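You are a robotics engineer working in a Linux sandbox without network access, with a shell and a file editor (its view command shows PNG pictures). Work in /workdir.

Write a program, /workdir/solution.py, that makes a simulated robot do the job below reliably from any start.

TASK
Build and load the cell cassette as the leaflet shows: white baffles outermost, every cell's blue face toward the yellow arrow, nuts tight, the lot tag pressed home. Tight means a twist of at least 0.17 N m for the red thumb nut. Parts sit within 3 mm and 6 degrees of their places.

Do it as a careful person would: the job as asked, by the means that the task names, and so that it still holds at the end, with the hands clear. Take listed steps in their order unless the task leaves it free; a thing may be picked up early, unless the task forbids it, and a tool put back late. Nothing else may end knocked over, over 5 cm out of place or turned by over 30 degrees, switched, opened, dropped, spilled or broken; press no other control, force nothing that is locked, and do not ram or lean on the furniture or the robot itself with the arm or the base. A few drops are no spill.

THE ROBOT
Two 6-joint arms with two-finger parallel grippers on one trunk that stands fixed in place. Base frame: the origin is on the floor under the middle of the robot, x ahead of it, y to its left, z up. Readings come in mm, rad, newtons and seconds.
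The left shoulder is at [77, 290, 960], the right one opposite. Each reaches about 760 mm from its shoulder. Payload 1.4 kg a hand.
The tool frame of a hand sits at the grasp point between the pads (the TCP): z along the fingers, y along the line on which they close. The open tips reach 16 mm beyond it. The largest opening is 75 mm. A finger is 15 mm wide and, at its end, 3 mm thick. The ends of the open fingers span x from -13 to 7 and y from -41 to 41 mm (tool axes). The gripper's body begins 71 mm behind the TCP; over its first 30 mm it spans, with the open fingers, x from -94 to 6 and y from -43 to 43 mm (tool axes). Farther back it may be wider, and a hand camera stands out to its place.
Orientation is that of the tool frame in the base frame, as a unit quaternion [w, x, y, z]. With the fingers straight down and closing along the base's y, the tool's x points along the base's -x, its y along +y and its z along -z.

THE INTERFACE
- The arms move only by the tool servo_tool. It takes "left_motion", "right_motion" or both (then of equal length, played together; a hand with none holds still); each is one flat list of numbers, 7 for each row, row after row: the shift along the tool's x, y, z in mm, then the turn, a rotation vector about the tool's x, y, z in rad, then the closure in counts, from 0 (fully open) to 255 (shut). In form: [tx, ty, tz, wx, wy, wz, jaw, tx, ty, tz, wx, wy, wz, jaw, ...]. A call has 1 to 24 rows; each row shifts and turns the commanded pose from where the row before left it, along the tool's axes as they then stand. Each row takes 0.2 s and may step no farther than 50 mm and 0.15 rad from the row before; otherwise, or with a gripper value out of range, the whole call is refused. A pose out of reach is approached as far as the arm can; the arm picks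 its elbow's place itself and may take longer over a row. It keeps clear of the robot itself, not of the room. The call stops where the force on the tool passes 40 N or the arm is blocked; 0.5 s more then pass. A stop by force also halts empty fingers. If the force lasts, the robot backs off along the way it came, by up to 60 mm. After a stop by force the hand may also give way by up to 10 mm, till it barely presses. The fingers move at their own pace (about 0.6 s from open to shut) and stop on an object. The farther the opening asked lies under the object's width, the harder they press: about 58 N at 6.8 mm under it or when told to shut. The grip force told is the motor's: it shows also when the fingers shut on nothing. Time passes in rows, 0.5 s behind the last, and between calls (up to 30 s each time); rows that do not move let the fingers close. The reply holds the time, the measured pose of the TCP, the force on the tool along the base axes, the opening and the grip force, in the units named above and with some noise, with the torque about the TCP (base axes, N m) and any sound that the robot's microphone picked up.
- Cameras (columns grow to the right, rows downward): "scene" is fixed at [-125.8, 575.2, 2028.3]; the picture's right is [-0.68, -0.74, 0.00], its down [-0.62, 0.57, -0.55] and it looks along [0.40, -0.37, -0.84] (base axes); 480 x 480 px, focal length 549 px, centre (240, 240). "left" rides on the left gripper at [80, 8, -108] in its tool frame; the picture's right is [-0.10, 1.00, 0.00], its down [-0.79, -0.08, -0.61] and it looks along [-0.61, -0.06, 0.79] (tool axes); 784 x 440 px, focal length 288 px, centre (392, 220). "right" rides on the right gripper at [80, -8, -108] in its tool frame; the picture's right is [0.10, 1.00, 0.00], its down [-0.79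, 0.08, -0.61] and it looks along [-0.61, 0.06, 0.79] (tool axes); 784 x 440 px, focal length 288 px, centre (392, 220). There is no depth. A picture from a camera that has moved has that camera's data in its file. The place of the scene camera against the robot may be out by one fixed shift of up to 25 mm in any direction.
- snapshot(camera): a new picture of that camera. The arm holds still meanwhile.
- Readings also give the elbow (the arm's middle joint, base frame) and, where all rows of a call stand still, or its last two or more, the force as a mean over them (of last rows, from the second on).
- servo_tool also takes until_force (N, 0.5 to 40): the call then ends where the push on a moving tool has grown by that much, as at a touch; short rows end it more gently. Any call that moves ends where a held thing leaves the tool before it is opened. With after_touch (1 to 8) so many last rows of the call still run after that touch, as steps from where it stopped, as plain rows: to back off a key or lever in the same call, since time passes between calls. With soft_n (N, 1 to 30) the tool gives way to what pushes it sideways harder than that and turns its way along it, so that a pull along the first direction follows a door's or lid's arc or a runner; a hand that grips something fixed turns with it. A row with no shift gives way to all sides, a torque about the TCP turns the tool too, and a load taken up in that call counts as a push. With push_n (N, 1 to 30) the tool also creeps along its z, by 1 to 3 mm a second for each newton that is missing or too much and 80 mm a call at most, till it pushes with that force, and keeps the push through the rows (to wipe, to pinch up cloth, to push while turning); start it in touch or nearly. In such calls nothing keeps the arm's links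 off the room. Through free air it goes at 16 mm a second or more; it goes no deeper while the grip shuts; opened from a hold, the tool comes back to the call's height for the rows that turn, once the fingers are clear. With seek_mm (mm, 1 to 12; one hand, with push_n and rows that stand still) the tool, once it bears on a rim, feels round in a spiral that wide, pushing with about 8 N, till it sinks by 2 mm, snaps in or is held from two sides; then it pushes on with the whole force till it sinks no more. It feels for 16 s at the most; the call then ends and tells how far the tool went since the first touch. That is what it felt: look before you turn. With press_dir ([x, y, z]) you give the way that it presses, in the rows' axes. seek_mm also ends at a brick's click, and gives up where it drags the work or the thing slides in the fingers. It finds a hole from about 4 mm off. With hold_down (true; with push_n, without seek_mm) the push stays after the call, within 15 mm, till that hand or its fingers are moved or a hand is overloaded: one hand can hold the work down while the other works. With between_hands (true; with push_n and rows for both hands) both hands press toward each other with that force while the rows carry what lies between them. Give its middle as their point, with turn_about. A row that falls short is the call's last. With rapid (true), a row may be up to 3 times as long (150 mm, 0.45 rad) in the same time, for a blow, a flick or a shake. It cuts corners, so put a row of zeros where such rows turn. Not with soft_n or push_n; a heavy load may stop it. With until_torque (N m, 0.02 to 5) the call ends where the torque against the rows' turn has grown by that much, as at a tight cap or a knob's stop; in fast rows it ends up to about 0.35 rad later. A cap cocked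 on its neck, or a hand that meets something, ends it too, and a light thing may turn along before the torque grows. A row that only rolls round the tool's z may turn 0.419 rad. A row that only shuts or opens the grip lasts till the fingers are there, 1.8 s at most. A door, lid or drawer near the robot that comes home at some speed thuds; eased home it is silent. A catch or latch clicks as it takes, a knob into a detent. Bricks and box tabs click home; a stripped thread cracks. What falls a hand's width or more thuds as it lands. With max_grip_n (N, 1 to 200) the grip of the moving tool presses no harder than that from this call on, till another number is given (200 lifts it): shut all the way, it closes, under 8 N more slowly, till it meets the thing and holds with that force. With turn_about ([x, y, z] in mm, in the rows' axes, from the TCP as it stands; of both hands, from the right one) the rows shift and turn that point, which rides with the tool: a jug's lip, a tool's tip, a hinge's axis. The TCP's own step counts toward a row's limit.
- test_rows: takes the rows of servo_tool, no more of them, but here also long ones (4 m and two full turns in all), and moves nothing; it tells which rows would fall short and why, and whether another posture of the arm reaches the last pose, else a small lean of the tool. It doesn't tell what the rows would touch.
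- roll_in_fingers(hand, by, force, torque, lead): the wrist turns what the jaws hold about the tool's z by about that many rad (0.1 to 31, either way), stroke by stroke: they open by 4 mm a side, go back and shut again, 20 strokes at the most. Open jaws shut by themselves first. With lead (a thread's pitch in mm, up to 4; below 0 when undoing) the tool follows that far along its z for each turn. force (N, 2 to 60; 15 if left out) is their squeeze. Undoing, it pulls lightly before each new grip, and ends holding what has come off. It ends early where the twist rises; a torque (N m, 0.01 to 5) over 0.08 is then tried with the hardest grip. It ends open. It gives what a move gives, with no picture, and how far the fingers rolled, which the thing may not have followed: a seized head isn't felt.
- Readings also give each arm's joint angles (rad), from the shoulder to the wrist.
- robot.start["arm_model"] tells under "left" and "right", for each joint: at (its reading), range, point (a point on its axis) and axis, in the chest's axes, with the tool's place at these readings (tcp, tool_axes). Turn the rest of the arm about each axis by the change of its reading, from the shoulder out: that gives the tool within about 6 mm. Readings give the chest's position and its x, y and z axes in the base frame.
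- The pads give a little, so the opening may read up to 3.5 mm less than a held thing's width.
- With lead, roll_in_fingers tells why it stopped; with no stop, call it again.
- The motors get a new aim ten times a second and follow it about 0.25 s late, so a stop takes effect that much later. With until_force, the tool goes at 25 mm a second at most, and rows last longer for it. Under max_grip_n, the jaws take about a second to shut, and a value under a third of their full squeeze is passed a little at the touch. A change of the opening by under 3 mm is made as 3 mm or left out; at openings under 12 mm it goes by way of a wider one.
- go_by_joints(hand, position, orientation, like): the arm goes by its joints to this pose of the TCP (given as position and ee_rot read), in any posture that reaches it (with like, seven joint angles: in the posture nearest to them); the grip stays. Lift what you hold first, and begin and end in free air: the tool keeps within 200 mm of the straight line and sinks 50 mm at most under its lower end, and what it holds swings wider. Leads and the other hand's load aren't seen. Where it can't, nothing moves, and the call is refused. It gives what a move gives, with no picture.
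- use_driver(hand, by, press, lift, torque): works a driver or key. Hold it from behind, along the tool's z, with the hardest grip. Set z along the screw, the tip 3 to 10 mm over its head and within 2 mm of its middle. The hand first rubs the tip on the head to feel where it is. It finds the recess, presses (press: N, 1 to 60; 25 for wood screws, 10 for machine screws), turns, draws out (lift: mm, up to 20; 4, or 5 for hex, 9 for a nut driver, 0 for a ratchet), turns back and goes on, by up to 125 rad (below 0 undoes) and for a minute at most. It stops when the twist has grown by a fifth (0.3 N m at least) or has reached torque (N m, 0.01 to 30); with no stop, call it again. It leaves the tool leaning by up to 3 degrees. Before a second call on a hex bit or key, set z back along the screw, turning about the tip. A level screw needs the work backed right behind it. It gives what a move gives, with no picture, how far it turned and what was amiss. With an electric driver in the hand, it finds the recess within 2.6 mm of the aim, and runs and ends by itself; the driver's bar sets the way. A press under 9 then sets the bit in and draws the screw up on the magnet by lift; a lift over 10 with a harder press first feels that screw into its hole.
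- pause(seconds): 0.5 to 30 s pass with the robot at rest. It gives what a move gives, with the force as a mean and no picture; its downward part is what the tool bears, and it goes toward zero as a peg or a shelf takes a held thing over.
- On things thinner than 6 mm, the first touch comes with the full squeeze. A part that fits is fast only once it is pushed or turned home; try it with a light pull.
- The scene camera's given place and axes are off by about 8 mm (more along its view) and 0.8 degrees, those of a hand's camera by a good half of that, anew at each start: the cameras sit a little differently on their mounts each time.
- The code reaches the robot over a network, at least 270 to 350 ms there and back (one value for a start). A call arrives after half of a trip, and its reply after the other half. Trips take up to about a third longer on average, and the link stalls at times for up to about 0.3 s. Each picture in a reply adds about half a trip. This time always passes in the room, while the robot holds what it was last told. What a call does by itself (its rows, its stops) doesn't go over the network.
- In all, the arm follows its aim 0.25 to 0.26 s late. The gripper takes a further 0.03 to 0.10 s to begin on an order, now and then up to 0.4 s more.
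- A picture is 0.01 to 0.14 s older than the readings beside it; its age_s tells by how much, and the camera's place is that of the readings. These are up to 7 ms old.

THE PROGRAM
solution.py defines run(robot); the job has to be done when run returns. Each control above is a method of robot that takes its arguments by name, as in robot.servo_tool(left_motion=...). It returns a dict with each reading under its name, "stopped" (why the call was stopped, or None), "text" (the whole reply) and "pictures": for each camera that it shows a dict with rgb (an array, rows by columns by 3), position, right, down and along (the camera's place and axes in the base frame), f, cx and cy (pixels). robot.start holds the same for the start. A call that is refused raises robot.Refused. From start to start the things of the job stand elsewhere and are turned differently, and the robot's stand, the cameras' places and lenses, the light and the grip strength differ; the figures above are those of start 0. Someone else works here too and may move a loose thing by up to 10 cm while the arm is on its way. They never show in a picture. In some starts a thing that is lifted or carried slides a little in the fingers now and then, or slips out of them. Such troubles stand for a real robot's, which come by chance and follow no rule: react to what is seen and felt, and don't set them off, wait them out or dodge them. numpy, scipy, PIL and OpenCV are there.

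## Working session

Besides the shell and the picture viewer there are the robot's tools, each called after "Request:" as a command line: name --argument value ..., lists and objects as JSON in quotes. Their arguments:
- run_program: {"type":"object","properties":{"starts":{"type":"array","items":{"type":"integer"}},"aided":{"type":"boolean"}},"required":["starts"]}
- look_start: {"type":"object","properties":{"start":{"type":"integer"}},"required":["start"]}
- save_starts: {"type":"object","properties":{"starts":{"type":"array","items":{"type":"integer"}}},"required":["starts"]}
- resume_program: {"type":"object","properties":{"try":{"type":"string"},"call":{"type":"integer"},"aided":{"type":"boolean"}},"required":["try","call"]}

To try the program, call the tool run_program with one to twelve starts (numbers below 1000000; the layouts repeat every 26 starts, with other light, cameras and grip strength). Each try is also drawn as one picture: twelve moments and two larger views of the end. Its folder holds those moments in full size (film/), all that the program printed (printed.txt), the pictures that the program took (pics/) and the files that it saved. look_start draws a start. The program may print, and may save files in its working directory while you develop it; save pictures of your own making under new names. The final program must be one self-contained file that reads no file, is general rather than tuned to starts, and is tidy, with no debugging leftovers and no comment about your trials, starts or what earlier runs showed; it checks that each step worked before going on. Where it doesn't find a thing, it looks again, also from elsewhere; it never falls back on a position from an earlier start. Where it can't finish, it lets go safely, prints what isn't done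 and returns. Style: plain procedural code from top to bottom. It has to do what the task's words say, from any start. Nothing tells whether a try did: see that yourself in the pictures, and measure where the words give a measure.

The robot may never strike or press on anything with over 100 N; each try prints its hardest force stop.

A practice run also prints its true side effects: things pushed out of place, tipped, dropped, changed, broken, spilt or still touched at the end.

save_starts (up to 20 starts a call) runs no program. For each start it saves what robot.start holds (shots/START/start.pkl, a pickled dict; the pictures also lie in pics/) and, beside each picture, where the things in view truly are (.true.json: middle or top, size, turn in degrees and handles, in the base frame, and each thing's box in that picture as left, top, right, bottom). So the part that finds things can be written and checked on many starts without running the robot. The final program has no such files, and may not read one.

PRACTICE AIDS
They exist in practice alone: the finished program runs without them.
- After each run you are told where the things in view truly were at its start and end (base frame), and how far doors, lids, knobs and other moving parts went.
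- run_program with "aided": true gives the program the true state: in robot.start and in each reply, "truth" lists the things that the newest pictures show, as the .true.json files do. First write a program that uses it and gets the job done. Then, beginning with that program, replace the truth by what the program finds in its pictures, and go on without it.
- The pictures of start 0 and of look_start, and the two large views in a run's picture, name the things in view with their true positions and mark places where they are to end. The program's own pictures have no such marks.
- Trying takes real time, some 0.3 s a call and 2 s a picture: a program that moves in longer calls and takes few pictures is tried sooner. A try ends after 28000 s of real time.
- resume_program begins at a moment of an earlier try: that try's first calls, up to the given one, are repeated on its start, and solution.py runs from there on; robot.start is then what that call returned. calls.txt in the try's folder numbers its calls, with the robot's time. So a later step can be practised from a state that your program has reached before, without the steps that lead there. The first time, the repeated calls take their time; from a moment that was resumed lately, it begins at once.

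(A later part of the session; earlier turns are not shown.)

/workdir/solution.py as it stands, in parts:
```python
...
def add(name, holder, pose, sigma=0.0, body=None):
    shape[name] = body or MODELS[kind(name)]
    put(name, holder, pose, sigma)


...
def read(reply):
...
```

```bash
cd /workdir && cat src/70_skills.py
```

```text
# ---------------------------------------------------------------- taking and placing

astray = set()


def root(name):
    return lineage(name)[-1]


def look(robot, hand, *parts, again=False):
    """Takes a picture and brings all that shows in it up to date, these parts with special care.

    Things may have shifted a little, unless this is another look at the same moment. A thing that
    is not where it was is sought nearby. Returns for each thing whether it was seen.
    """
    view = state["view"] = make_view(*picture(robot, hand))
    for name in () if again else lying_about(None):
        loosen_on_table(name, 0.6, 0.3)
        for part in with_contents(name)[1:]:
            loosen(part, spread((0.1, 0.1, 0), 0.05))
    seen = take_in(view)
    for name in lying_about(None):
        if name in astray or (seen[name] is False and (name in map(root, parts) or in_plain_view(view, name))):
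            seen[name] = find(view, name, np.inf if name in astray else 130)
            note("SOUGHT", name, seen[name])
        if seen[name]:
            astray.discard(name)
    seen.update({name: confirm(view, name) for name in {*held.values(), *parts} - set(seen)})
    trace(view, "look")
    return seen


def look_from_side(robot, hand, name):
    """Lets the other hand look at what this one works on, since a camera hardly sees shifts along its line of sight."""
    pose = side_view(OTHER[hand], name)
    note("NO SIDE VIEW") if pose is None else 0
    if pose is not None:
        with contextlib.suppress(LookupError):
            if stride(world(OTHER[hand]), pose) > 1:
                travel(robot, OTHER[hand], pose)
            seen = look(robot, OTHER[hand], name, again=True)[name]
            note("side view", name, seen, norm(middle(name) - world(OTHER[hand] + " eye")[:3, 3]))


def in_plain_view(view, name):
    eye = world(view["hand"] + " eye")[:3, 3]
    whole = len(exposed(name, eye, [name])["at"])
    return len(visible(view, name)["at"]) > 0.6 * whole and norm(eye - world(name)[:3, 3]) < 330


def examine(robot, name):
    """Takes a close look at a thing on the table and works out afresh which way it points."""
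    astray.add(name)
    inspect(robot, name)


def inspect(robot, name, distance=60, tries=3):
    """Looks at a thing from up to so many different sides. Returns whether it was seen."""
    used = []
    for hand, tool in viewpoints(middle(name), distance + shape[name]["high"][2] / 2):
        if len(used) < tries and all(stride(tool, other) > 200 for other in used):
            used.append(tool)
            travel(robot, hand, tool)
            if look(robot, hand, name)[name]:
                return True
    return False


def expect(name, pose, seen):
    """Raises LookupError unless a thing, if it shows, is about at this pose."""
    if seen is False:
        astray.add(root(name))
    if seen is False or stride(pose, world(name)) > 45:
        raise LookupError(name + " is not where it was")


def offset(name, pose):
    """The twist from a pose to where a thing is, in the pose's axes."""
    return untwist(inverse(pose) @ world(name))


def back_off(robot, hand):
    tool = world(hand)
    follow(robot, hand, straight(hand, tool, ABOVE @ tool) + straight(hand, ABOVE @ tool, stand_off(hand, tool)), 14)


def grip(robot, hand, name, hold, how):
    """Shuts the hand on a thing. Raises LookupError if it has moved or the opening comes out wrong."""
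    planned = world(name)

    def aim_anew():
        expect(name, planned, look(robot, hand, name)[name])
        return world(name) @ hold

    closure[hand] = counts(how["jaws"])
    spoilt.append(planned @ hold)
    travel(robot, hand, stand_off(hand, planned @ hold))
    tool = aim_anew()
    slide(robot, hand, first_in_reach(hand, [shift(z=z) @ ABOVE @ tool for z in (8, 0)]), 14)
    arrive(robot, hand, ABOVE @ tool, 2.0, 2)
    tool = aim_anew()
    for _ in range(3):
        slide(robot, hand, tool, 7)
        note("at grasp", name, offset(hand, tool) * (1, 1, 1, 57, 57, 57), state["reply"][hand + "_ft_force"])
        if norm(offset(hand, tool)[:3]) < 3:
            break
        learn_droop(hand, 0.6)
    if norm(offset(hand, tool)[:3]) < 7:
        set_jaws(robot, hand, 0, max_grip_n=200)
        note("shut", opening[hand])
    if is_empty(hand) or not -2.5 < opening[hand] - how["width"] < 2:
        set_jaws(robot, hand, how["jaws"])
        back_off(robot, hand)
        raise LookupError("no grip on " + name)
    spoilt.pop()


def pick(robot, hand, name, hold, how):
    grip(robot, hand, name, hold, how)
    slip, rise = untwist(inverse(world(hand)) @ world(name) @ hold) * (1, 0, 1, 0, 1, 0), lift(name, how)
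    if parent[name] in CONTENTS:
        home[name] = parent[name], local[name]
    put(name, hand, twist(slip) @ inverse(hold), IN_GRIP, world(hand))
    held[hand] = name
    slide(robot, hand, shift(z=rise) @ world(hand), 7)
    check_hold(robot, hand)
    note("in hand", untwist(local[name] @ hold) * (1, 1, 1, 57, 57, 57))


def is_empty(hand):
    return opening[hand] < 1.2


def check_hold(robot, hand, *goals):
    """Looks at what a hand holds. Raises LookupError if it is lost, or if where it should go has moved."""
    if is_empty(hand):
        raise LookupError(held[hand] + " has slipped out")
    before = [world(name) for name in goals]
    seen = look(robot, hand, *goals)
    note("POOR HOLD", held[hand]) if not seen[held[hand]] else 0
    for name, pose in zip(goals, before):
        expect(name, pose, seen[name])


def release(robot, hand, holder, pose):
    """Opens the hand on a thing that should now have this pose in that holder. Returns whether it is seen."""
    name = held.pop(hand)
    bear(robot, hand)
    set_jaws(robot, hand, opening[hand] + 15)
    put(name, holder, pose, spread(1.0, 0.7) * (holder is not None))
    if holder is None:
        loosen_on_table(name, 4, 4)
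    back_off(robot, hand)
    return look(robot, hand, name)[name] or inspect(robot, name)


def set_down(robot, hand, spot):
    name = held[hand]
    travel(robot, hand, ABOVE @ spot @ inverse(local[name]))
    check_hold(robot, hand)
    arrive(robot, hand, shift(z=10) @ spot @ inverse(local[name]), 1.5, 2)
    slide(robot, hand, shift(z=-3) @ spot @ inverse(local[name]), 4)
    rest(robot, hand)
    if not release(robot, hand, None, spot):
        astray.add(name)


def misses(name, seat):
    """How far each tip of a thing is from its place in a seat on the base, in the seat's axes."""
    tips = HANDLING[kind(name)]["tips"]
    return carry(inverse(world("base") @ seat) @ world(name), tips) - tips


def height(name, seat):
    return misses(name, seat)[:, 2].max()


def is_down(name, seat):
    z = misses(name, seat)[:, 2] - HANDLING[kind(name)]["depth"]
    return z.mean() < 2.5 and z.max() < 5


def over(name, seat, z):
    """The tool pose that holds a thing this high over its seat."""
    return world("base") @ shift(z=z) @ seat @ inverse(local[name])


def line_up(robot, hand, name, seat):
    """Brings the held thing just over its seat. Returns whether it is seen to be near enough."""
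    how = HANDLING[kind(name)]
    for allowed in (1.1, 1.4, 2.5):
        arrive(robot, hand, over(name, seat, how["entry"] + 3.5), how["slack"].min(), 3)
        check_hold(robot, hand)
        note("hover", name, misses(name, seat).ravel())
        if norm(misses(name, seat)[:, :2] / how["slack"]).max() < allowed:
            return True
    return False


def jiggle(robot, hand, name, seat, size):
    """Sways a thing that has caught round its seat, under a light push."""
    t, level = np.linspace(0, 2 * math.pi, 60), height(name, seat) - 3.5
    sway = np.c_[np.sin(2 * t), np.sin(3 * t), np.sin(5 * t) / 200] * size
    poses = [over(name, seat @ shift(x, y) @ turn(Z, yaw), level) for x, y, yaw in sway]
    follow(robot, hand, joints_for(hand, np.array(poses)), 5)
    note("jiggled", name, misses(name, seat).ravel())


def lower(robot, hand, name, seat):
    """Lets the held thing down into its seat step by step, jiggling it where it catches. Returns whether it is down."""
    how, sizes = HANDLING[kind(name)], [5.0, 3.5, 2.5]
    while True:
        goal = max(height(name, seat) - 11, how["depth"] - 4)
        slide(robot, hand, over(name, seat, goal), 5)
        if goal < how["depth"] or height(name, seat) > goal + 5:
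            rest(robot, hand)
            check_hold(robot, hand)
            note("down", name, misses(name, seat).ravel(), state["reply"][hand + "_ft_force"])
            if is_down(name, seat):
                return True
            if height(name, seat) > goal + 4:
                if not sizes:
                    return False
                jiggle(robot, hand, name, seat, sizes.pop())


def push(robot, hand, forces):
    """Pushes straight down, harder and harder, until something snaps or the arm can do no more. Returns the former."""
    heard.clear()
    with contextlib.suppress(LookupError):
        for force in forces:
            bear(robot, hand, (0, 0, -force))
            note("push", force, state["reply"][hand + "_ft_force"], heard)
            if "snap" in " ".join(heard):
                break
    bear(robot, hand, (0, 0, -3))
    state["snapped"] = "snap" in " ".join(heard)
    return state["snapped"]


def resists_pull(robot, hand):
    bear(robot, hand)
    before = world(hand)
    slide(robot, hand, shift(z=8) @ before, 4)
    rest(robot, hand)
    note("pull", (world(hand) - before)[:3, 3], state["reply"][hand + "_ft_force"])
    return (world(hand) - before)[2, 3] < 2.5


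def push_in(robot, hand, name, seat):
    """Dips the held tag into its hole and pushes it home, or at least far enough for it to stand."""
    slide(robot, hand, over(name, seat, HANDLING["tag"]["depth"] - 1), 3)
    rest(robot, hand)
    check_hold(robot, hand)
    note("dipped", misses(name, seat).ravel(), state["reply"][hand + "_ft_force"])
    if norm(misses(name, seat)[0, :2]) > 1.8 and height(name, seat) > 8.8:
        return False
    for forces in ((7, 15), (15, 21, 26)):
        if push(robot, hand, forces):
            return True
        loosen(name, IN_GRIP, world(hand))
        loosen(hand, spread(1.5, 0.3))
        check_hold(robot, hand)
        look_from_side(robot, hand, name)
        note("pushed", forces, misses(name, seat).ravel())
        if height(name, seat) < 5.5 or norm(misses(name, seat)[0, :2]) > 2.5:
            break
    return height(name, seat) < 7 and norm(misses(name, seat)[0, :2]) < 6 or resists_pull(robot, hand)


def insert(robot, hand, name, seat):
    """Puts the held part into its seat. Returns whether it went in; if not, it is still held."""
    def clear():
        return first_in_reach(hand, [over(name, seat, HANDLING[kind(name)]["entry"] + z) for z in (14, 10, 6)])

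    travel(robot, hand, clear())
    for attempt in range(8 if name == "tag" else 4):
        loosen(name, 0.6 * IN_GRIP, world(hand))
        check_hold(robot, hand, "base")
        if attempt % 2 == 0:
            look_from_side(robot, hand, name)
        if line_up(robot, hand, name, seat) and (push_in if name == "tag" else lower)(robot, hand, name, seat):
            return True
        slide(robot, hand, shift(z=(clear() - world(hand))[2, 3]) @ world(hand))
    spoilt.append(over(name, seat, HANDLING[kind(name)]["depth"]))
    return False


def stray_yellow():
    """How many yellow pixels round the tag's hole in the last picture the standing tag does not explain."""
    view = state["view"]
    yellow = (view["maps"][8 + COLOURS.index("yellow")] == 0) & ~taken_pixels(view, set(shape) - {"tag"})
    spots = carry(inverse(world("base")), table_points(view, np.argwhere(yellow)[:, ::-1], TABLE + 16))
    note("stray", (norm(spots[:, :2] - TAG_HOLE) < 35).sum())
    return (norm(spots[:, :2] - TAG_HOLE) < 35).sum()


def in_seat(name, seat):
    miss, upright = misses(name, seat), (inverse(seat) @ local[name])[2, 2] > math.cos(5 * DEG)
    note("IN SEAT", name, miss.ravel(), upright)
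    highest = HANDLING[kind(name)]["depth"] + 2.5
    return upright and abs(miss[:, :2]).max() < 2.3 and -5 < height(name, seat) < highest \
        and (name != "tag" or stray_yellow() < 20)


def press_home(robot):
    """Takes the standing tag from above and presses it down until it snaps or is seen to be home."""
    for force in (30, 34, 36):
        way = None if state["snapped"] else plan_press()
        if way is None:
            break
        hand = way[1]
        grip(robot, hand, "tag", way[2], TAG_PRESS)
        push(robot, hand, force * np.array([0.4, 0.65, 0.85, 1, 1]))
        bear(robot, hand)
        set_jaws(robot, hand, TAG_PRESS["jaws"])
        put("tag", "base", shift(z=1) @ mounted["tag"], spread((0.25, 0.25, 3), 0.5))
        back_off(robot, hand)
        seen = look(robot, hand, "tag")["tag"] or inspect(robot, "tag")
        look_from_side(robot, hand, "tag")
        note("PRESSED", seen, state["snapped"], misses("tag", mounted["tag"]))
        if seen and force > 30 and height("tag", mounted["tag"]) < 0.9 and in_seat("tag", mounted["tag"]):
            return True
    return state["snapped"]


def wrench(robot, hand):
    """Twists the gripped nut with a set torque for as long as it yields slowly. Returns whether it has stopped."""
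    turned = []
    for _ in range(20):
        before = world(hand)
        bear(robot, hand, torque=(0, 0, -400))
        turned.append(heading(before @ inverse(world(hand))))
        note("wrench", turned[-1] * 1000, state["reply"][hand + "_moment"], state["reply"][hand + "_ft_force"])
        if len(turned) > 2 and not 0.008 < sum(turned[-2:]) < 0.05:
            break
    twisting = state["reply"][hand + "_moment"][2]
    bear(robot, hand)
    return sum(turned[-2:]) <= 0.008 and twisting > 0.24


def tighten(robot, name, hand, holds):
    """Runs a nut down in strokes with a grip so light that it slips at the end, then twists it tight."""
    seat, jaws = mounted[name], HANDLING["nut"]["jaws"]

    def tools(z):
        return world("base") @ shift(z=height(name, seat) + z) @ seat @ holds

    park(robot, OTHER[hand])
    closure[hand] = counts(jaws)
    travel(robot, hand, ABOVE @ tools(0)[0])
    look(robot, hand, name)
    slide(robot, hand, tools(0)[0], 7)
    for _ in range(1800 // len(holds)):
        loosen(name, spread((0.05, 0.05, 0.5), 0.05))
        if look(robot, hand, name)["base"] is False or stride(world(hand), tools(0)[0]) > 25:
            break
        if norm(offset(hand, tools(0)[0])[:3]) > 1.5:
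            arrive(robot, hand, tools(0)[0], 1.5, 2)
        if height(name, seat) < 2.2:
            set_jaws(robot, hand, 0, max_grip_n=45)
            tight = opening[hand] > 21 and wrench(robot, hand)
            set_jaws(robot, hand, jaws)
            if tight:
                back_off(robot, hand)
                return True
        set_jaws(robot, hand, 0, max_grip_n=9)
        with contextlib.suppress(LookupError):
            follow(robot, hand, joints_for(hand, tools(-2)), 40)
        note("stroke", height(name, seat), opening[hand], offset(hand, tools(0)[-1])[:3], state["reply"][hand + "_moment"][2])
        set_jaws(robot, hand, jaws)
        stop = np.argmin([stride(tool, world(hand)) for tool in tools(0)])
        follow(robot, hand, joints_for(hand, tools(0)[stop::-1]), 40)
        learn_droop(hand, 0.5)
    back_off(robot, hand)
    return False
```

```bash
cd /workdir && cat src/75_arrange.py src/80_job.py
```

```text
# ---------------------------------------------------------------- making room and bringing things into reach

HANDLES = {
    "base": handling(10, 22, grasps(itertools.product((-77, -33, -11, 11, 33, 77), (-40, 40)), 12, (0, 180))),
    "rack": handling(10, 22, grasps(itertools.product((-77, -33, 11, 55), (-45.5, 45.5)), 13, (0, 180))
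                     + grasps(itertools.product((-103, -101.5), (-45.5, 45.5)), 11, (0,), (45, 48, 51))),
    "end plate": handling(12, 22, grasps(ALONG_PLATE, 50, (90, -90))),
}
STICKS = {name: handling(HANDLING[name]["width"], 22, grasps([(-96, 0)], 3, (0,), LEANS[4:]) + grasps([(96, 0)], 3, (180,), LEANS[4:]))
          for name in ("bar", "comb")}
UNDERSIDE = np.array([(95, 0, -110, 1), (-94, 0, -49, 1), (-94, 0, -240, 1)]).T


def stop_over(robot, name, avoid=(), onward=True):
    """Moves a small part to a better spot on the table, if there is a way. Returns whether there was."""
    for how in ways_to_take(name):
        way = plan_stopover(name, how, avoid, onward)
        if way:
            note("STOPOVER", name, way[0], way[2][:2, 3])
            pick(robot, way[0], name, way[1], how)
            set_down(robot, way[0], way[2])
            return True
    return False


def nearness(name, poses):
    """For many poses of a part: the joints' leeway at its handiest grasp, below zero beyond reach."""
    return np.max([ease(hand, poses[:, None] @ HANDLING[kind(name)]["grasps"]).max(1) for hand in HANDS], 0)


def random_pull(name, hand):
    """A pull at a part, roughly toward the shoulder: the poses of a slanted stick's tip at both ends, and the part's way."""
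    lying = world(name) @ inverse(LYING.get(kind(name), np.eye(4)))
    half = max(0, shape[name]["high"][0] - 24)
    lever = lying[:2, 0] * rng.uniform(-half, half)
    course = math.atan2(*((60, 300 * SIDE[hand]) - lying[:2, 3] - lever)[::-1]) + rng.normal(0, 0.5)
    if half:
        course = heading(lying) + math.copysign(rng.uniform(1.1, 2.0), math.sin(course - heading(lying)))
    along, slant = np.array([math.cos(course), math.sin(course)]), rng.uniform(0.3, 0.65)
    run_up, length = 20 + 15 / math.tan(slant), rng.uniform(30, 110)
    start = shift(*lying[:2, 3] + lever - run_up * along, TABLE + 2.5) @ turn(Z, course + math.pi) @ turn(Y, slant)
    square = np.array([-lever[1], lever[0]])
    spin = square @ along / (lever @ lever + half ** 2 / 3 + 20)
    moves = np.outer(np.linspace(0, length, 6), np.r_[along - spin * square, spin]) + (*lying[:2, 3], heading(lying))
    return start, shift(*along * (length + 12)) @ start, level_poses(*moves.T) @ inverse(lying) @ world(name)


def plan_rake(name):
    """The pull with the bar or a comb that brings a part best into reach, or None.

    Returns the stick, the hand, the grasp, the stick's poses at both ends of the pull and the part's new pose.
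    """
    options, found = [], []
    sticks = list(held.values()) or [other for other in lying_about(name) if kind(other) in STICKS and other not in astray]
    for hand in HANDS:
        starts, ends, ways = map(np.array, zip(*(random_pull(name, hand) for _ in range(500))))
        gain = nearness(name, np.r_[world(name)[None], ways[:, -1]]).clip(None, 0.4)
        for stick in sticks:
            how = STICKS[kind(stick)]
            for hold in how["grasps"][open_grasps(stick, how)[hand] > 0]:
                body = shift(-shape[stick]["high"][0]) @ turn(Z, math.pi * (hold[0, 3] > 0))
                spare = np.minimum(ease(hand, starts @ body @ hold, 25), ease(hand, ends @ body @ hold, 25))
                options += [(strain(spare[k]) / 12 + gain[0] - gain[k + 1], stick, hand, hold, starts[k] @ body, ends[k] @ body, ways[k])
                            for k in np.flatnonzero((spare > 0.03) & (gain[1:] > min(gain[0] + 0.03, 0.39)))]
    for _, stick, hand, hold, start, end, way in sorted(options, key=lambda option: option[0])[:1500]:
        gaps = apart(footprint(name, way)[:, None],
                     np.array([footprint(other, world(other)) for other in lying_about(name) if other != stick]))
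        room = room_for(hand, name, stick)
        if (gaps >= np.minimum(gaps[0], 14)).all() and all(
                gap(carry(shift(z=4) @ pose, shape[stick]["skin"]), room) > 6 and has_room(hand, pose @ hold, 25, room)
                for pose in [start] + between(start, end, 4)):
            found.append((stick, hand, hold, start, end, way[-1]))
            with supposing(name, way[-1], [stick]):
                if graspable(name):
                    return found[-1]
            if len(found) > 20:
                break
    return found[0] if found else None


def rake(robot, name):
    """Pulls a part that lies beyond all grasps nearer with the bar or a comb. Returns whether there was a way."""
    if plan_rake(name):
        inspect(robot, name)
    for pulls in range(5):
        way = None if name in astray or graspable(name) else plan_rake(name)
        if way is None:
            break
        stick, hand, hold, start, end, goal = way
        note("RAKE", name, stick, hand, start[:3, 3], start[:3, 0], end[:2, 3], goal[:2, 3])
        if hand not in held:
            pick(robot, hand, stick, hold, STICKS[kind(stick)])
        travel(robot, hand, ABOVE @ start @ inverse(local[stick]))
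        check_hold(robot, hand)
        arrive(robot, hand, shift(z=14) @ start @ inverse(local[stick]), 1.5, 2)
        put(name, None, goal)
        astray.add(name)
        for pose in (start, end, ABOVE @ end):
            slide(robot, hand, pose @ inverse(local[stick]), 6)
        inspect(robot, name, 110)
        note("RAKED", name, name in astray, world(name)[:2, 3])
    empty_hands(robot)
    return pulls > 0


def prospect(name, poses):
    """For many poses of the base or the rack: how scarce the grasps would be for all the work that is left."""
    def placed(part):
        return (poses @ inverse(world(name)) if root(part) == name else np.eye(4)[None]) @ world(part)

    total = np.zeros(len(poses))
    for step in STEPS:
        parts = [part for part in step if part not in done]
        if parts:
            how, places = HANDLING[kind(parts[0])], seats(parts[0])
            places = places[:, :1] if kind(parts[0]) == "nut" else places
            goals = placed("base")[:, None, None, None] @ places[:, :, None] @ how["grasps"]
            weights, share = np.exp(-how["costs"] / 2) / np.exp(-how["costs"] / 2).sum(), 0.002
            for hand in HANDS:
                ends = ((ease(hand, goals, how["entry"] + 6) > 0.05) & ((goals[..., 2, :] @ UNDERSIDE).min(-1) > TABLE + 4)).any(2)
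                starts = [ease(hand, placed(part)[:, None] @ how["grasps"], how["lift"]) > 0.05 for part in parts]
                starts = np.stack(np.broadcast_arrays(*starts), 1) | (parts[0] in SMALL)
                share = share + (starts * weights) @ np.swapaxes(ends, 1, 2)
            total = total - np.log(share).mean((1, 2)) - np.log(share.max(2).min(1))
    return total


def courses(name, count, centre, scatter):
    """Random straight ways of a thing to places round the pose centre that only small parts obstruct.

    Returns the poses along each way and, for each small part, which ways it obstructs.
    """
    now = np.r_[world(name)[:2, 3], heading(world(name))]
    steps = np.r_[centre[:2, 3] - now[:2], wrap(heading(centre) - now[2])] \
        + rng.normal(size=(20 * count, 3)) * scatter * rng.uniform(0.2, 1, (20 * count, 1))
    ways = level_poses(*np.moveaxis(now + steps[:, None] * np.linspace(0, 1, 7)[:, None], -1, 0))
    patches, blocked = footprint(name, ways), {}
    free = on_safe_table(patches[:, -1], 10)
    for other in lying_about(name):
        gaps = apart(patches, footprint(other, world(other)))
        hit = gaps.min(1) < min(12, gaps[0, 0] - 0.5)
        if other in SMALL:
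            blocked[other] = hit | (gaps[:, -1] < min(26, gaps[0, 0] - 0.5))
        else:
            free &= ~hit
    keep = np.flatnonzero(free)[:count]
    return ways[keep], {other: hit[keep] for other, hit in blocked.items()}


def best_handle(name, way, starts):
    """By what, with which hand and with which grasp the base or the rack can be slid along a way, or None."""
    options = [(*found[:3], part) for part in starts for found in [plan(
        part, HANDLES[kind(part)], starts[part], way[-1:] @ inverse(world(name)) @ world(part), 22, name)] if found]
    if options:
        _, hand, hold, part = min(options, key=lambda option: option[0])
        return part, hand, hold
    return None


def best_course(name, ways, blocked, costs, limit, todo=()):
    """The cheapest way under a limit for which a hand has a handle; one that frees the parts todo is much cheaper.

    Returns the cost and, if there is one, the way with the parts to set aside, the handle, the hand and the grasp.
    """
    handles = [name] + [part for part in mounted if kind(part) == "end plate" and name == "base"]
    starts = {part: open_grasps(part, HANDLES[kind(part)]) for part in handles}
    movable = {other: hit.any() and graspable(other) for other, hit in blocked.items()}
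    costs, best = costs + sum(blocked.values()), (limit, None)
    for k in np.argsort(costs)[:120]:
        blockers = [other for other in blocked if blocked[other][k]]
        if costs[k] - 6 * bool(todo) < best[0] and all(movable[other] for other in blockers):
            with supposing(name, ways[k, -1], blockers):
                cost = costs[k] - 6 * (bool(todo) and workable(todo))
            handle = cost < best[0] and best_handle(name, ways[k], starts)
            if handle:
                note("course", name, costs[k], cost, ways[k, -1, :2, 3], heading(ways[k, -1]) / DEG, blockers, handle[:2])
                best = cost, (ways[k], blockers, *handle)
    return best


def workable(todo):
    """Whether one of these parts can be mounted or fastened as things stand, if need be by way of a stopover."""
    if todo[0] in mounted:
        return bool(plan_press() if todo[0] == "tag" else best_stroke(world(todo[0]))[0])
    how, places = HANDLING[kind(todo[0])], seats(todo[0]).reshape(-1, 4, 4)
    for name in todo:
        start = {hand: np.maximum(ease(hand, world(name) @ how["grasps"], how["lift"]), name in SMALL) for hand in HANDS}
        if plan_mounting(name, start, places):
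            if plan_mounting(name, open_grasps(name, how), places):
                return True
            if name in SMALL and any(plan_stopover(name, way) for way in ways_to_take(name)):
                return True
    return False


def plan_drag(todo):
    """The shift of the base or the rack that helps the work most, if possible one that frees these parts."""
    best = -0.3, None
    for name in ["base"] + ["rack"] * (parent[todo[0]] == "rack"):
        pose = world(name)
        ways, blocked = courses(name, 300, shift(-30) @ pose, (60, 70, 0.9 if name == "base" else 0.35))
        if len(ways):
            far = np.array([stride(pose, goal) for goal in ways[:, -1]])
            costs = prospect(name, ways[:, -1]) - prospect(name, pose[None]) + far / (150 if name == "base" else 40)
            found = best_course(name, ways, blocked, costs, best[0], todo)
            best = found if found[1] else best
    return best[1]


def drag(robot, way, blockers, handle, hand, hold):
    """Slides the base or the rack along a way, leading the soft joints by the force and torque that it takes."""
    name, how = root(handle), HANDLES[kind(handle)]
    for other in blockers:
        if not stop_over(robot, other, list(footprint(name, way, 14)), False):
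            raise LookupError("no place for " + other)
    park(robot, OTHER[hand])
    grip(robot, hand, handle, hold, how)
    rider, pull, limit = inverse(world(name)) @ world(hand), np.zeros(3), np.array([15, 15, 1200])
    steps = between(world(name), way[-1], int(stride(world(name), way[-1]) / 10) + 1)
    for k, pose in enumerate(steps + steps[-1:] * 5):
        tool = pose @ rider
        follow(robot, hand, [joints_for(hand, tool) + wind_up(hand, (*pull[:2], 0), (0, 0, pull[2]))], 12)
        miss = np.r_[(tool - world(hand))[:2, 3], heading(tool @ inverse(world(hand)))]
        note("drag", name, miss * (1, 1, 57), pull, offset(hand, tool)[2:5] * (1, 57, 57))
        if norm(miss[:2]) > 45 or (k >= len(steps) - 1 and norm(miss * (1, 1, 150)) < 4):
            break
        pull = (pull + miss * (0.18, 0.18, 4000)).clip(-limit, limit)
    bear(robot, hand)
    pose = world(hand) @ inverse(rider)
    put(name, None, on_table(*pose[:2, 3], heading(pose)))
    loosen_on_table(name, 5, 3)
    set_jaws(robot, hand, how["jaws"])
    back_off(robot, hand)
    if not (look(robot, hand, name)[name] or inspect(robot, name)):
        astray.add(name)
    note("DRAGGED", name, offset(name, way[-1]) * (1, 1, 1, 57, 57, 57), offset(name, pose) * (1, 1, 1, 57, 57, 57))


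def return_rack(robot):
    """Slides the rack back to where it stood, if it had to be moved far."""
    miss = offset("rack", state["rack"])
    if norm(miss[:2]) > 35 or abs(miss[5]) > 20 * DEG:
        ways, blocked = courses("rack", 200, state["rack"], (15, 15, 0.15))
        costs = np.array([stride(goal, state["rack"]) / 20 for goal in ways[:, -1]])
        course = best_course("rack", ways, blocked, costs, np.inf)[1]
        if course:
            drag(robot, *course)


def fetch_early(robot, name):
    """Moves a small part that the finished cassette would cut off to where it can be taken later."""
    for _ in range(4):
        if parent[name] is not None or name in astray or graspable(name, built=True):
            return
        if not stop_over(robot, name, onward=False) and (graspable(name) or not rake(robot, name)):
            return


def make_way(robot, todo):
    """Does one thing toward making a part of this step workable."""
    loose = [name for name in todo if parent[name] is None]
    if any(stop_over(robot, name) for name in loose):
        return
    for name, other in itertools.product(loose, SMALL):
        if parent[other] is None and other != name and not graspable(name):
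            with supposing(name, world(name), [other]):
                frees = graspable(name)
            if frees and stop_over(robot, other, [footprint(name, world(name), 40)], False):
                return
    if any(rake(robot, name) for name in loose if not graspable(name)):
        return
    course = plan_drag(todo)
    if course is None:
        raise RuntimeError("no way to mount " + todo[0])
    drag(robot, *course)


# ---------------------------------------------------------------- the job

def put_away(robot, hand):
    """Puts a held part back into the slot that it came from, or down on the table."""
    name = held[hand]
    if name in home and ease(hand, world(home[name][0]) @ home[name][1] @ inverse(local[name]), 45) > 0:
        holder, pose = home[name]
        travel(robot, hand, shift(z=45) @ world(holder) @ pose @ inverse(local[name]))
        for z in (30, 26):
            check_hold(robot, hand, holder)
            arrive(robot, hand, shift(z=z) @ world(holder) @ pose @ inverse(local[name]), 0.8, 3)
        lower(robot, hand, name, inverse(world("base")) @ world(holder) @ pose)
        release(robot, hand, holder, pose)
    else:
        way = plan_stopover(name, HANDLING[kind(name)], onward=False)
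        set_down(robot, hand, way[2] if way else on_table(*world(name)[:2, 3], heading(world(name))))


def empty_hands(robot):
    for hand in list(held):
        put_away(robot, hand)


def transfer(robot, name, hand, hold, seat):
    """Takes a part to its seat, and counts it as mounted once it is seen there."""
    note("TRANSFER", name, hand, seat[:3, 3], (world(name) @ hold)[:3, 2])
    if hand not in held:
        pick(robot, hand, name, hold, HANDLING[kind(name)])
    if not insert(robot, hand, name, seat):
        put_away(robot, hand)
    elif release(robot, hand, "base", shift(z=max(0, height(name, seat))) @ seat):
        if not in_seat(name, seat):
            look_from_side(robot, hand, name)
        if in_seat(name, seat):
            mounted[name] = seat
            if not HANDLING[kind(name)]["depth"]:
                put(name, "base", seat @ shift(*misses(name, seat).mean(0)[:2]), spread((0.4, 0.4, 0.15), 0.3))


def fasten(robot, name):
    """Presses the tag home or tightens a nut. Returns whether the part is finished."""
    if name == "tag":
        return press_home(robot)
    return kind(name) != "nut" or tighten(robot, name, *best_stroke(world(name)))


def seek(robot, name):
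    """Looks for a thing that has gone, first round its last place and then all over the table."""
    inspect(robot, name, 130, 2)
    for hand, lookout in itertools.product(sorted(HANDS, key=lambda h: -SIDE[h] * world(name)[1, 3]), LOOKOUTS):
        if name in astray:
            travel(robot, hand, near_lookout(hand, lookout, 1))
            look(robot, hand)


def recover(robot):
    """After a mishap: gives up what has slipped out, opens hands that carry nothing, and lifts the low ones."""
    for hand in HANDS:
        if hand in held and is_empty(hand):
            name = held.pop(hand)
            put(name, None, on_table(*world(name)[:2, 3], 0) @ LYING.get(kind(name), np.eye(4)))
            astray.add(name)
        if world(hand)[2, 3] < TABLE + (190 if hand in held else 110):
            if hand not in held and closure[hand] == counts(0):
                set_jaws(robot, hand, opening[hand] + 14)
            rise = max([z for z in range(10, 101, 10) if ease(hand, shift(z=z) @ world(hand)) > 0], default=10)
            slide(robot, hand, shift(z=rise) @ world(hand))


def advance(robot, todo):
    """Does the next piece of work on the parts that a step of the leaflet still needs."""
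    lost = astray & {"base", *map(root, todo)}
    seated = [name for name in todo if name in mounted]
    if set(held.values()) - set(todo):
        empty_hands(robot)
    elif lost:
        seek(robot, lost.pop())
    elif seated and not held:
        if (kind(seated[0]) == "nut" or seated == ["tag"] and not state["snapped"]) and not workable(seated):
            make_way(robot, seated)
        elif fasten(robot, seated[0]):
            done.add(seated[0])
    else:
        if todo == ["tag"] and not held:
            examine(robot, "tag")
        way = choose(list(held.values()) or todo)
        if way:
            transfer(robot, *way)
        elif held:
            empty_hands(robot)
        else:
            make_way(robot, todo)


def attempt(robot, action, *arguments):
    try:
        action(robot, *arguments)
    except LookupError as trouble:
        print("Trying again:", trouble)
        note("TROUBLE", trouble)
        with contextlib.suppress(LookupError):
            recover(robot)


def work(robot):
    wake(robot)
    survey(robot)
    checkpoint("survey")
    for step in STEPS:
        for name in SMALL * (step == STEPS[1]):
            attempt(robot, fetch_early, name)
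            attempt(robot, empty_hands)
        for _ in range(3 * (step == ["bar"])):
            attempt(robot, return_rack)
            attempt(robot, empty_hands)
        for _ in range(3 * len(step) + 8):
            todo = [name for name in step if name not in done]
            if todo:
                attempt(robot, advance, todo)
                checkpoint(todo[0])
        if not done.issuperset(step):
            raise RuntimeError("too many attempts")


def run(robot):
    try:
        work(robot)
    except (RuntimeError, LookupError) as trouble:
        print("Giving up:", trouble)
    for hand in HANDS:
        with contextlib.suppress(LookupError):
            if hand in held:
                put_away(robot, hand)
            park(robot, hand)
    missing = [name for step in STEPS for name in step if name not in done]
    print("Not done: " + ", ".join(missing) if missing else "The cassette is built and loaded.")
```

```bash
cd /workdir && cat > dev/lint.py <<'EOF'
import ast,sys,builtins,symtable
src=open(sys.argv[1] if len(sys.argv)>1 else '/workdir/solution.py').read()
t=symtable.symtable(src,'s','exec')
top={s.get_name() for s in t.get_symbols() if s.is_assigned() or s.is_imported() or s.is_namespace()}
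used=set()
def walk(tb):
    for s in tb.get_symbols():
        if s.is_referenced() and (s.is_global() or tb is t):
            used.add(s.get_name())
            if s.get_name() not in top and not hasattr(builtins,s.get_name()): print('UNDEFINED',s.get_name(),'in',tb.get_name())
        if tb is not t and tb.get_type()=='function' and s.is_local() and not s.is_referenced() and s.get_name() not in('_','.0'):
            if not any(s.get_name() in [x.get_name() for x in c.get_symbols()] for c in allkids(tb)): print('unused local',s.get_name(),'in',tb.get_name())
    for c in tb.get_children(): walk(c)
def allkids(tb):
    for c in tb.get_children():
        yield c; yield from allkids(c)
walk(t)
print('unused top:',sorted(top-used))
EOF
python dev/lint.py; cat dev/hooks.py | tail -30; cat build.py; cat lg.sh ps.sh
```

```text
unused local x in circle
unused local y in circle
unused local z in circle
unused local radius in circle
unused local y0 in teeth
unused local y1 in teeth
unused local z0 in teeth
unused local z1 in teeth
unused local end in teeth
unused local bevel in teeth
unused local r in genexpr
unused local name in family
unused local k in add_hand
unused local edge in thinned
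unused local probe in thinned
unused local arms in fit
unused local step in between
unused local step in densified
unused local progress in follow
unused local hand in straight
unused local hand in obstacles
unused local ignored in obstacles
unused local arch in route
unused local scatter in near_lookout
unused local feet in place_leaflet
unused local back in footprint
unused local floor in grasps
unused local turns in seats
unused local taken in seats
unused local hand in ease
unused local tools in ease
unused local tool in stand_off
unused local along in plan
unused local room in best_stroke
unused local but in lying_about
unused local leg in plan_stopover
unused local start in choose
unused local level in jiggle
unused local name in nearness
unused local poses in nearness
unused local name in best_handle
unused local way in best_handle
unused local B in _truth
unused top: ['_', '_load', 'hand_over', 'os']
    b=[t for t in T if t['name']=='cassette base']
    if b: state['tb']=b[0]
    if 'tb' not in state or 'base' not in shape: return
    b=state['tb']; B=on_table(*b['centre'][:2],b['yaw']*DEG)@shift(13)
    for n in shape:
        if kind(n) in _TN and (parent[n] in HANDS or parent[n]=='base' and n not in done):
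            me=carry(inverse(world('base')),middle(n)); c=[(carry(inverse(B),t['centre']),t) for t in T if _TN[kind(n)] in t['name']]
            if c:
                p,t=min(c,key=lambda c:norm(c[0]-me))
                if norm(p[:2])<200 and norm(p-me)<40: note('   TRUE',n,p.round(1),'err',(me-p).round(1),'tilt',t.get('tilt'))
def trace(view,label=''):
    try: _truth()
    except Exception as e: note('truth?',repr(e))
    im=cv2.resize(view['rgb'],None,fx=2,fy=2,interpolation=cv2.INTER_CUBIC); im=(255*(im/max(1,np.percentile(view['rgb'],99.5))).clip(0,1)**.7).astype(np.uint8)
    for i,n in enumerate(n for n in shape if n.split()[0] not in HANDS):
        uv=project(view,carry(inverse(world(view['hand']+' eye'))@world(n),visible(view,n)['at']))
        for u,v in uv: cv2.circle(im,(int(((u+.5)*2-.5)*16),int(((v+.5)*2-.5)*16)),14,[(255,0,0),(0,255,0),(255,0,255)][i%3],-1,cv2.LINE_AA,4)
    im=im[::-1,::-1,::-1].copy(); cv2.putText(im,f"{view['call']} {view['hand']} {label}",(8,30),0,1,(0,255,255),2)
    cv2.imwrite(f"ov_{view['call']:04d}.jpg",im,[cv2.IMWRITE_JPEG_QUALITY,85])
class _R:
    def __init__(s,r): s.r=r; s.start=r.start; s.Refused=r.Refused
    def __getattr__(s,k):
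        def f(**kw):
            o=getattr(s.r,k)(**kw); _calls[0]+=1
            if o.get('time_s',0)>min(CAP,_last[0]+STEPCAP): raise SystemError('dev cap')
            if o.get('truth'): state['truth']=o['truth']
            extra=[l for l in o['text'].split('\n') if 'reach' in l or l and not l.startswith(('left','right','chest','time_s','truth','stops so far'))]
            if extra and k!='snapshot': note('TEXT',k,' | '.join(extra)[:400])
            return o
        return f
"""build.py [exp.py] [state file to embed for resume_program]"""
import glob,sys,gzip,base64,pickle
src=''.join(open(f).read() for f in sorted(glob.glob('src/*.py')))
src+=open('dev/hooks.py').read()
for a in sys.argv[1:]:
    if a.endswith('.py'): src+='\n'+open(a).read()
    else:
        raw=(gzip.open if a.endswith('.gz') else open)(a,'rb').read(); n=int(a.split('/')[-1].split('_')[1])
        src+=f'\nimport base64,zlib\n_load(pickle.loads(zlib.decompress(base64.b64decode({base64.b64encode(__import__("zlib").compress(raw))!r})))); _calls[0]={n}\n'
        src+='wake=survey=lambda robot: None\n'
src+='''
_run=run
def run(robot):
    import traceback
    try: _run(_R(robot))
    except Exception: print(traceback.format_exc()[-60:]); note(traceback.format_exc())
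'''
compile(src,'solution.py','exec'); open('solution.py','w').write(src)
#!/bin/bash
# lg.sh run [from] [to]: log without fit/find lines
awk -v a=${2:-0} -v b=${3:-99999} '$1>=a && $1<=b' runs/$1/log.txt | grep -v -e ' fit ' -e ' find ' | sed -E 's/ +/ /g; s/\[ /[/g; s/np.int64//g' | cut -c1-${W:-150}
#!/bin/bash
# ps.sh layouts... : plansim on two cores
export OMP_NUM_THREADS=1 OPENBLAS_NUM_THREADS=1
for s in "$@"; do ls -d runs/*_start$s | while read d; do ls $d/cp_*survey.pkl >/dev/null 2>&1 && basename $d; done | tail -1; done | xargs -P2 -n1 timeout 400 python dev/plansim.py 2>&1 | sed -E 's/ \([-0-9, ]+\)->\([-0-9, ]+\)( \||$)/,/g; s/ by (base|rack|end plate [12]) (left|right)//g; s/aside //g; s/DRAG //g; s/\([-0-9, ]+\)->/>/g' | cut -c1-${W:-420}
```

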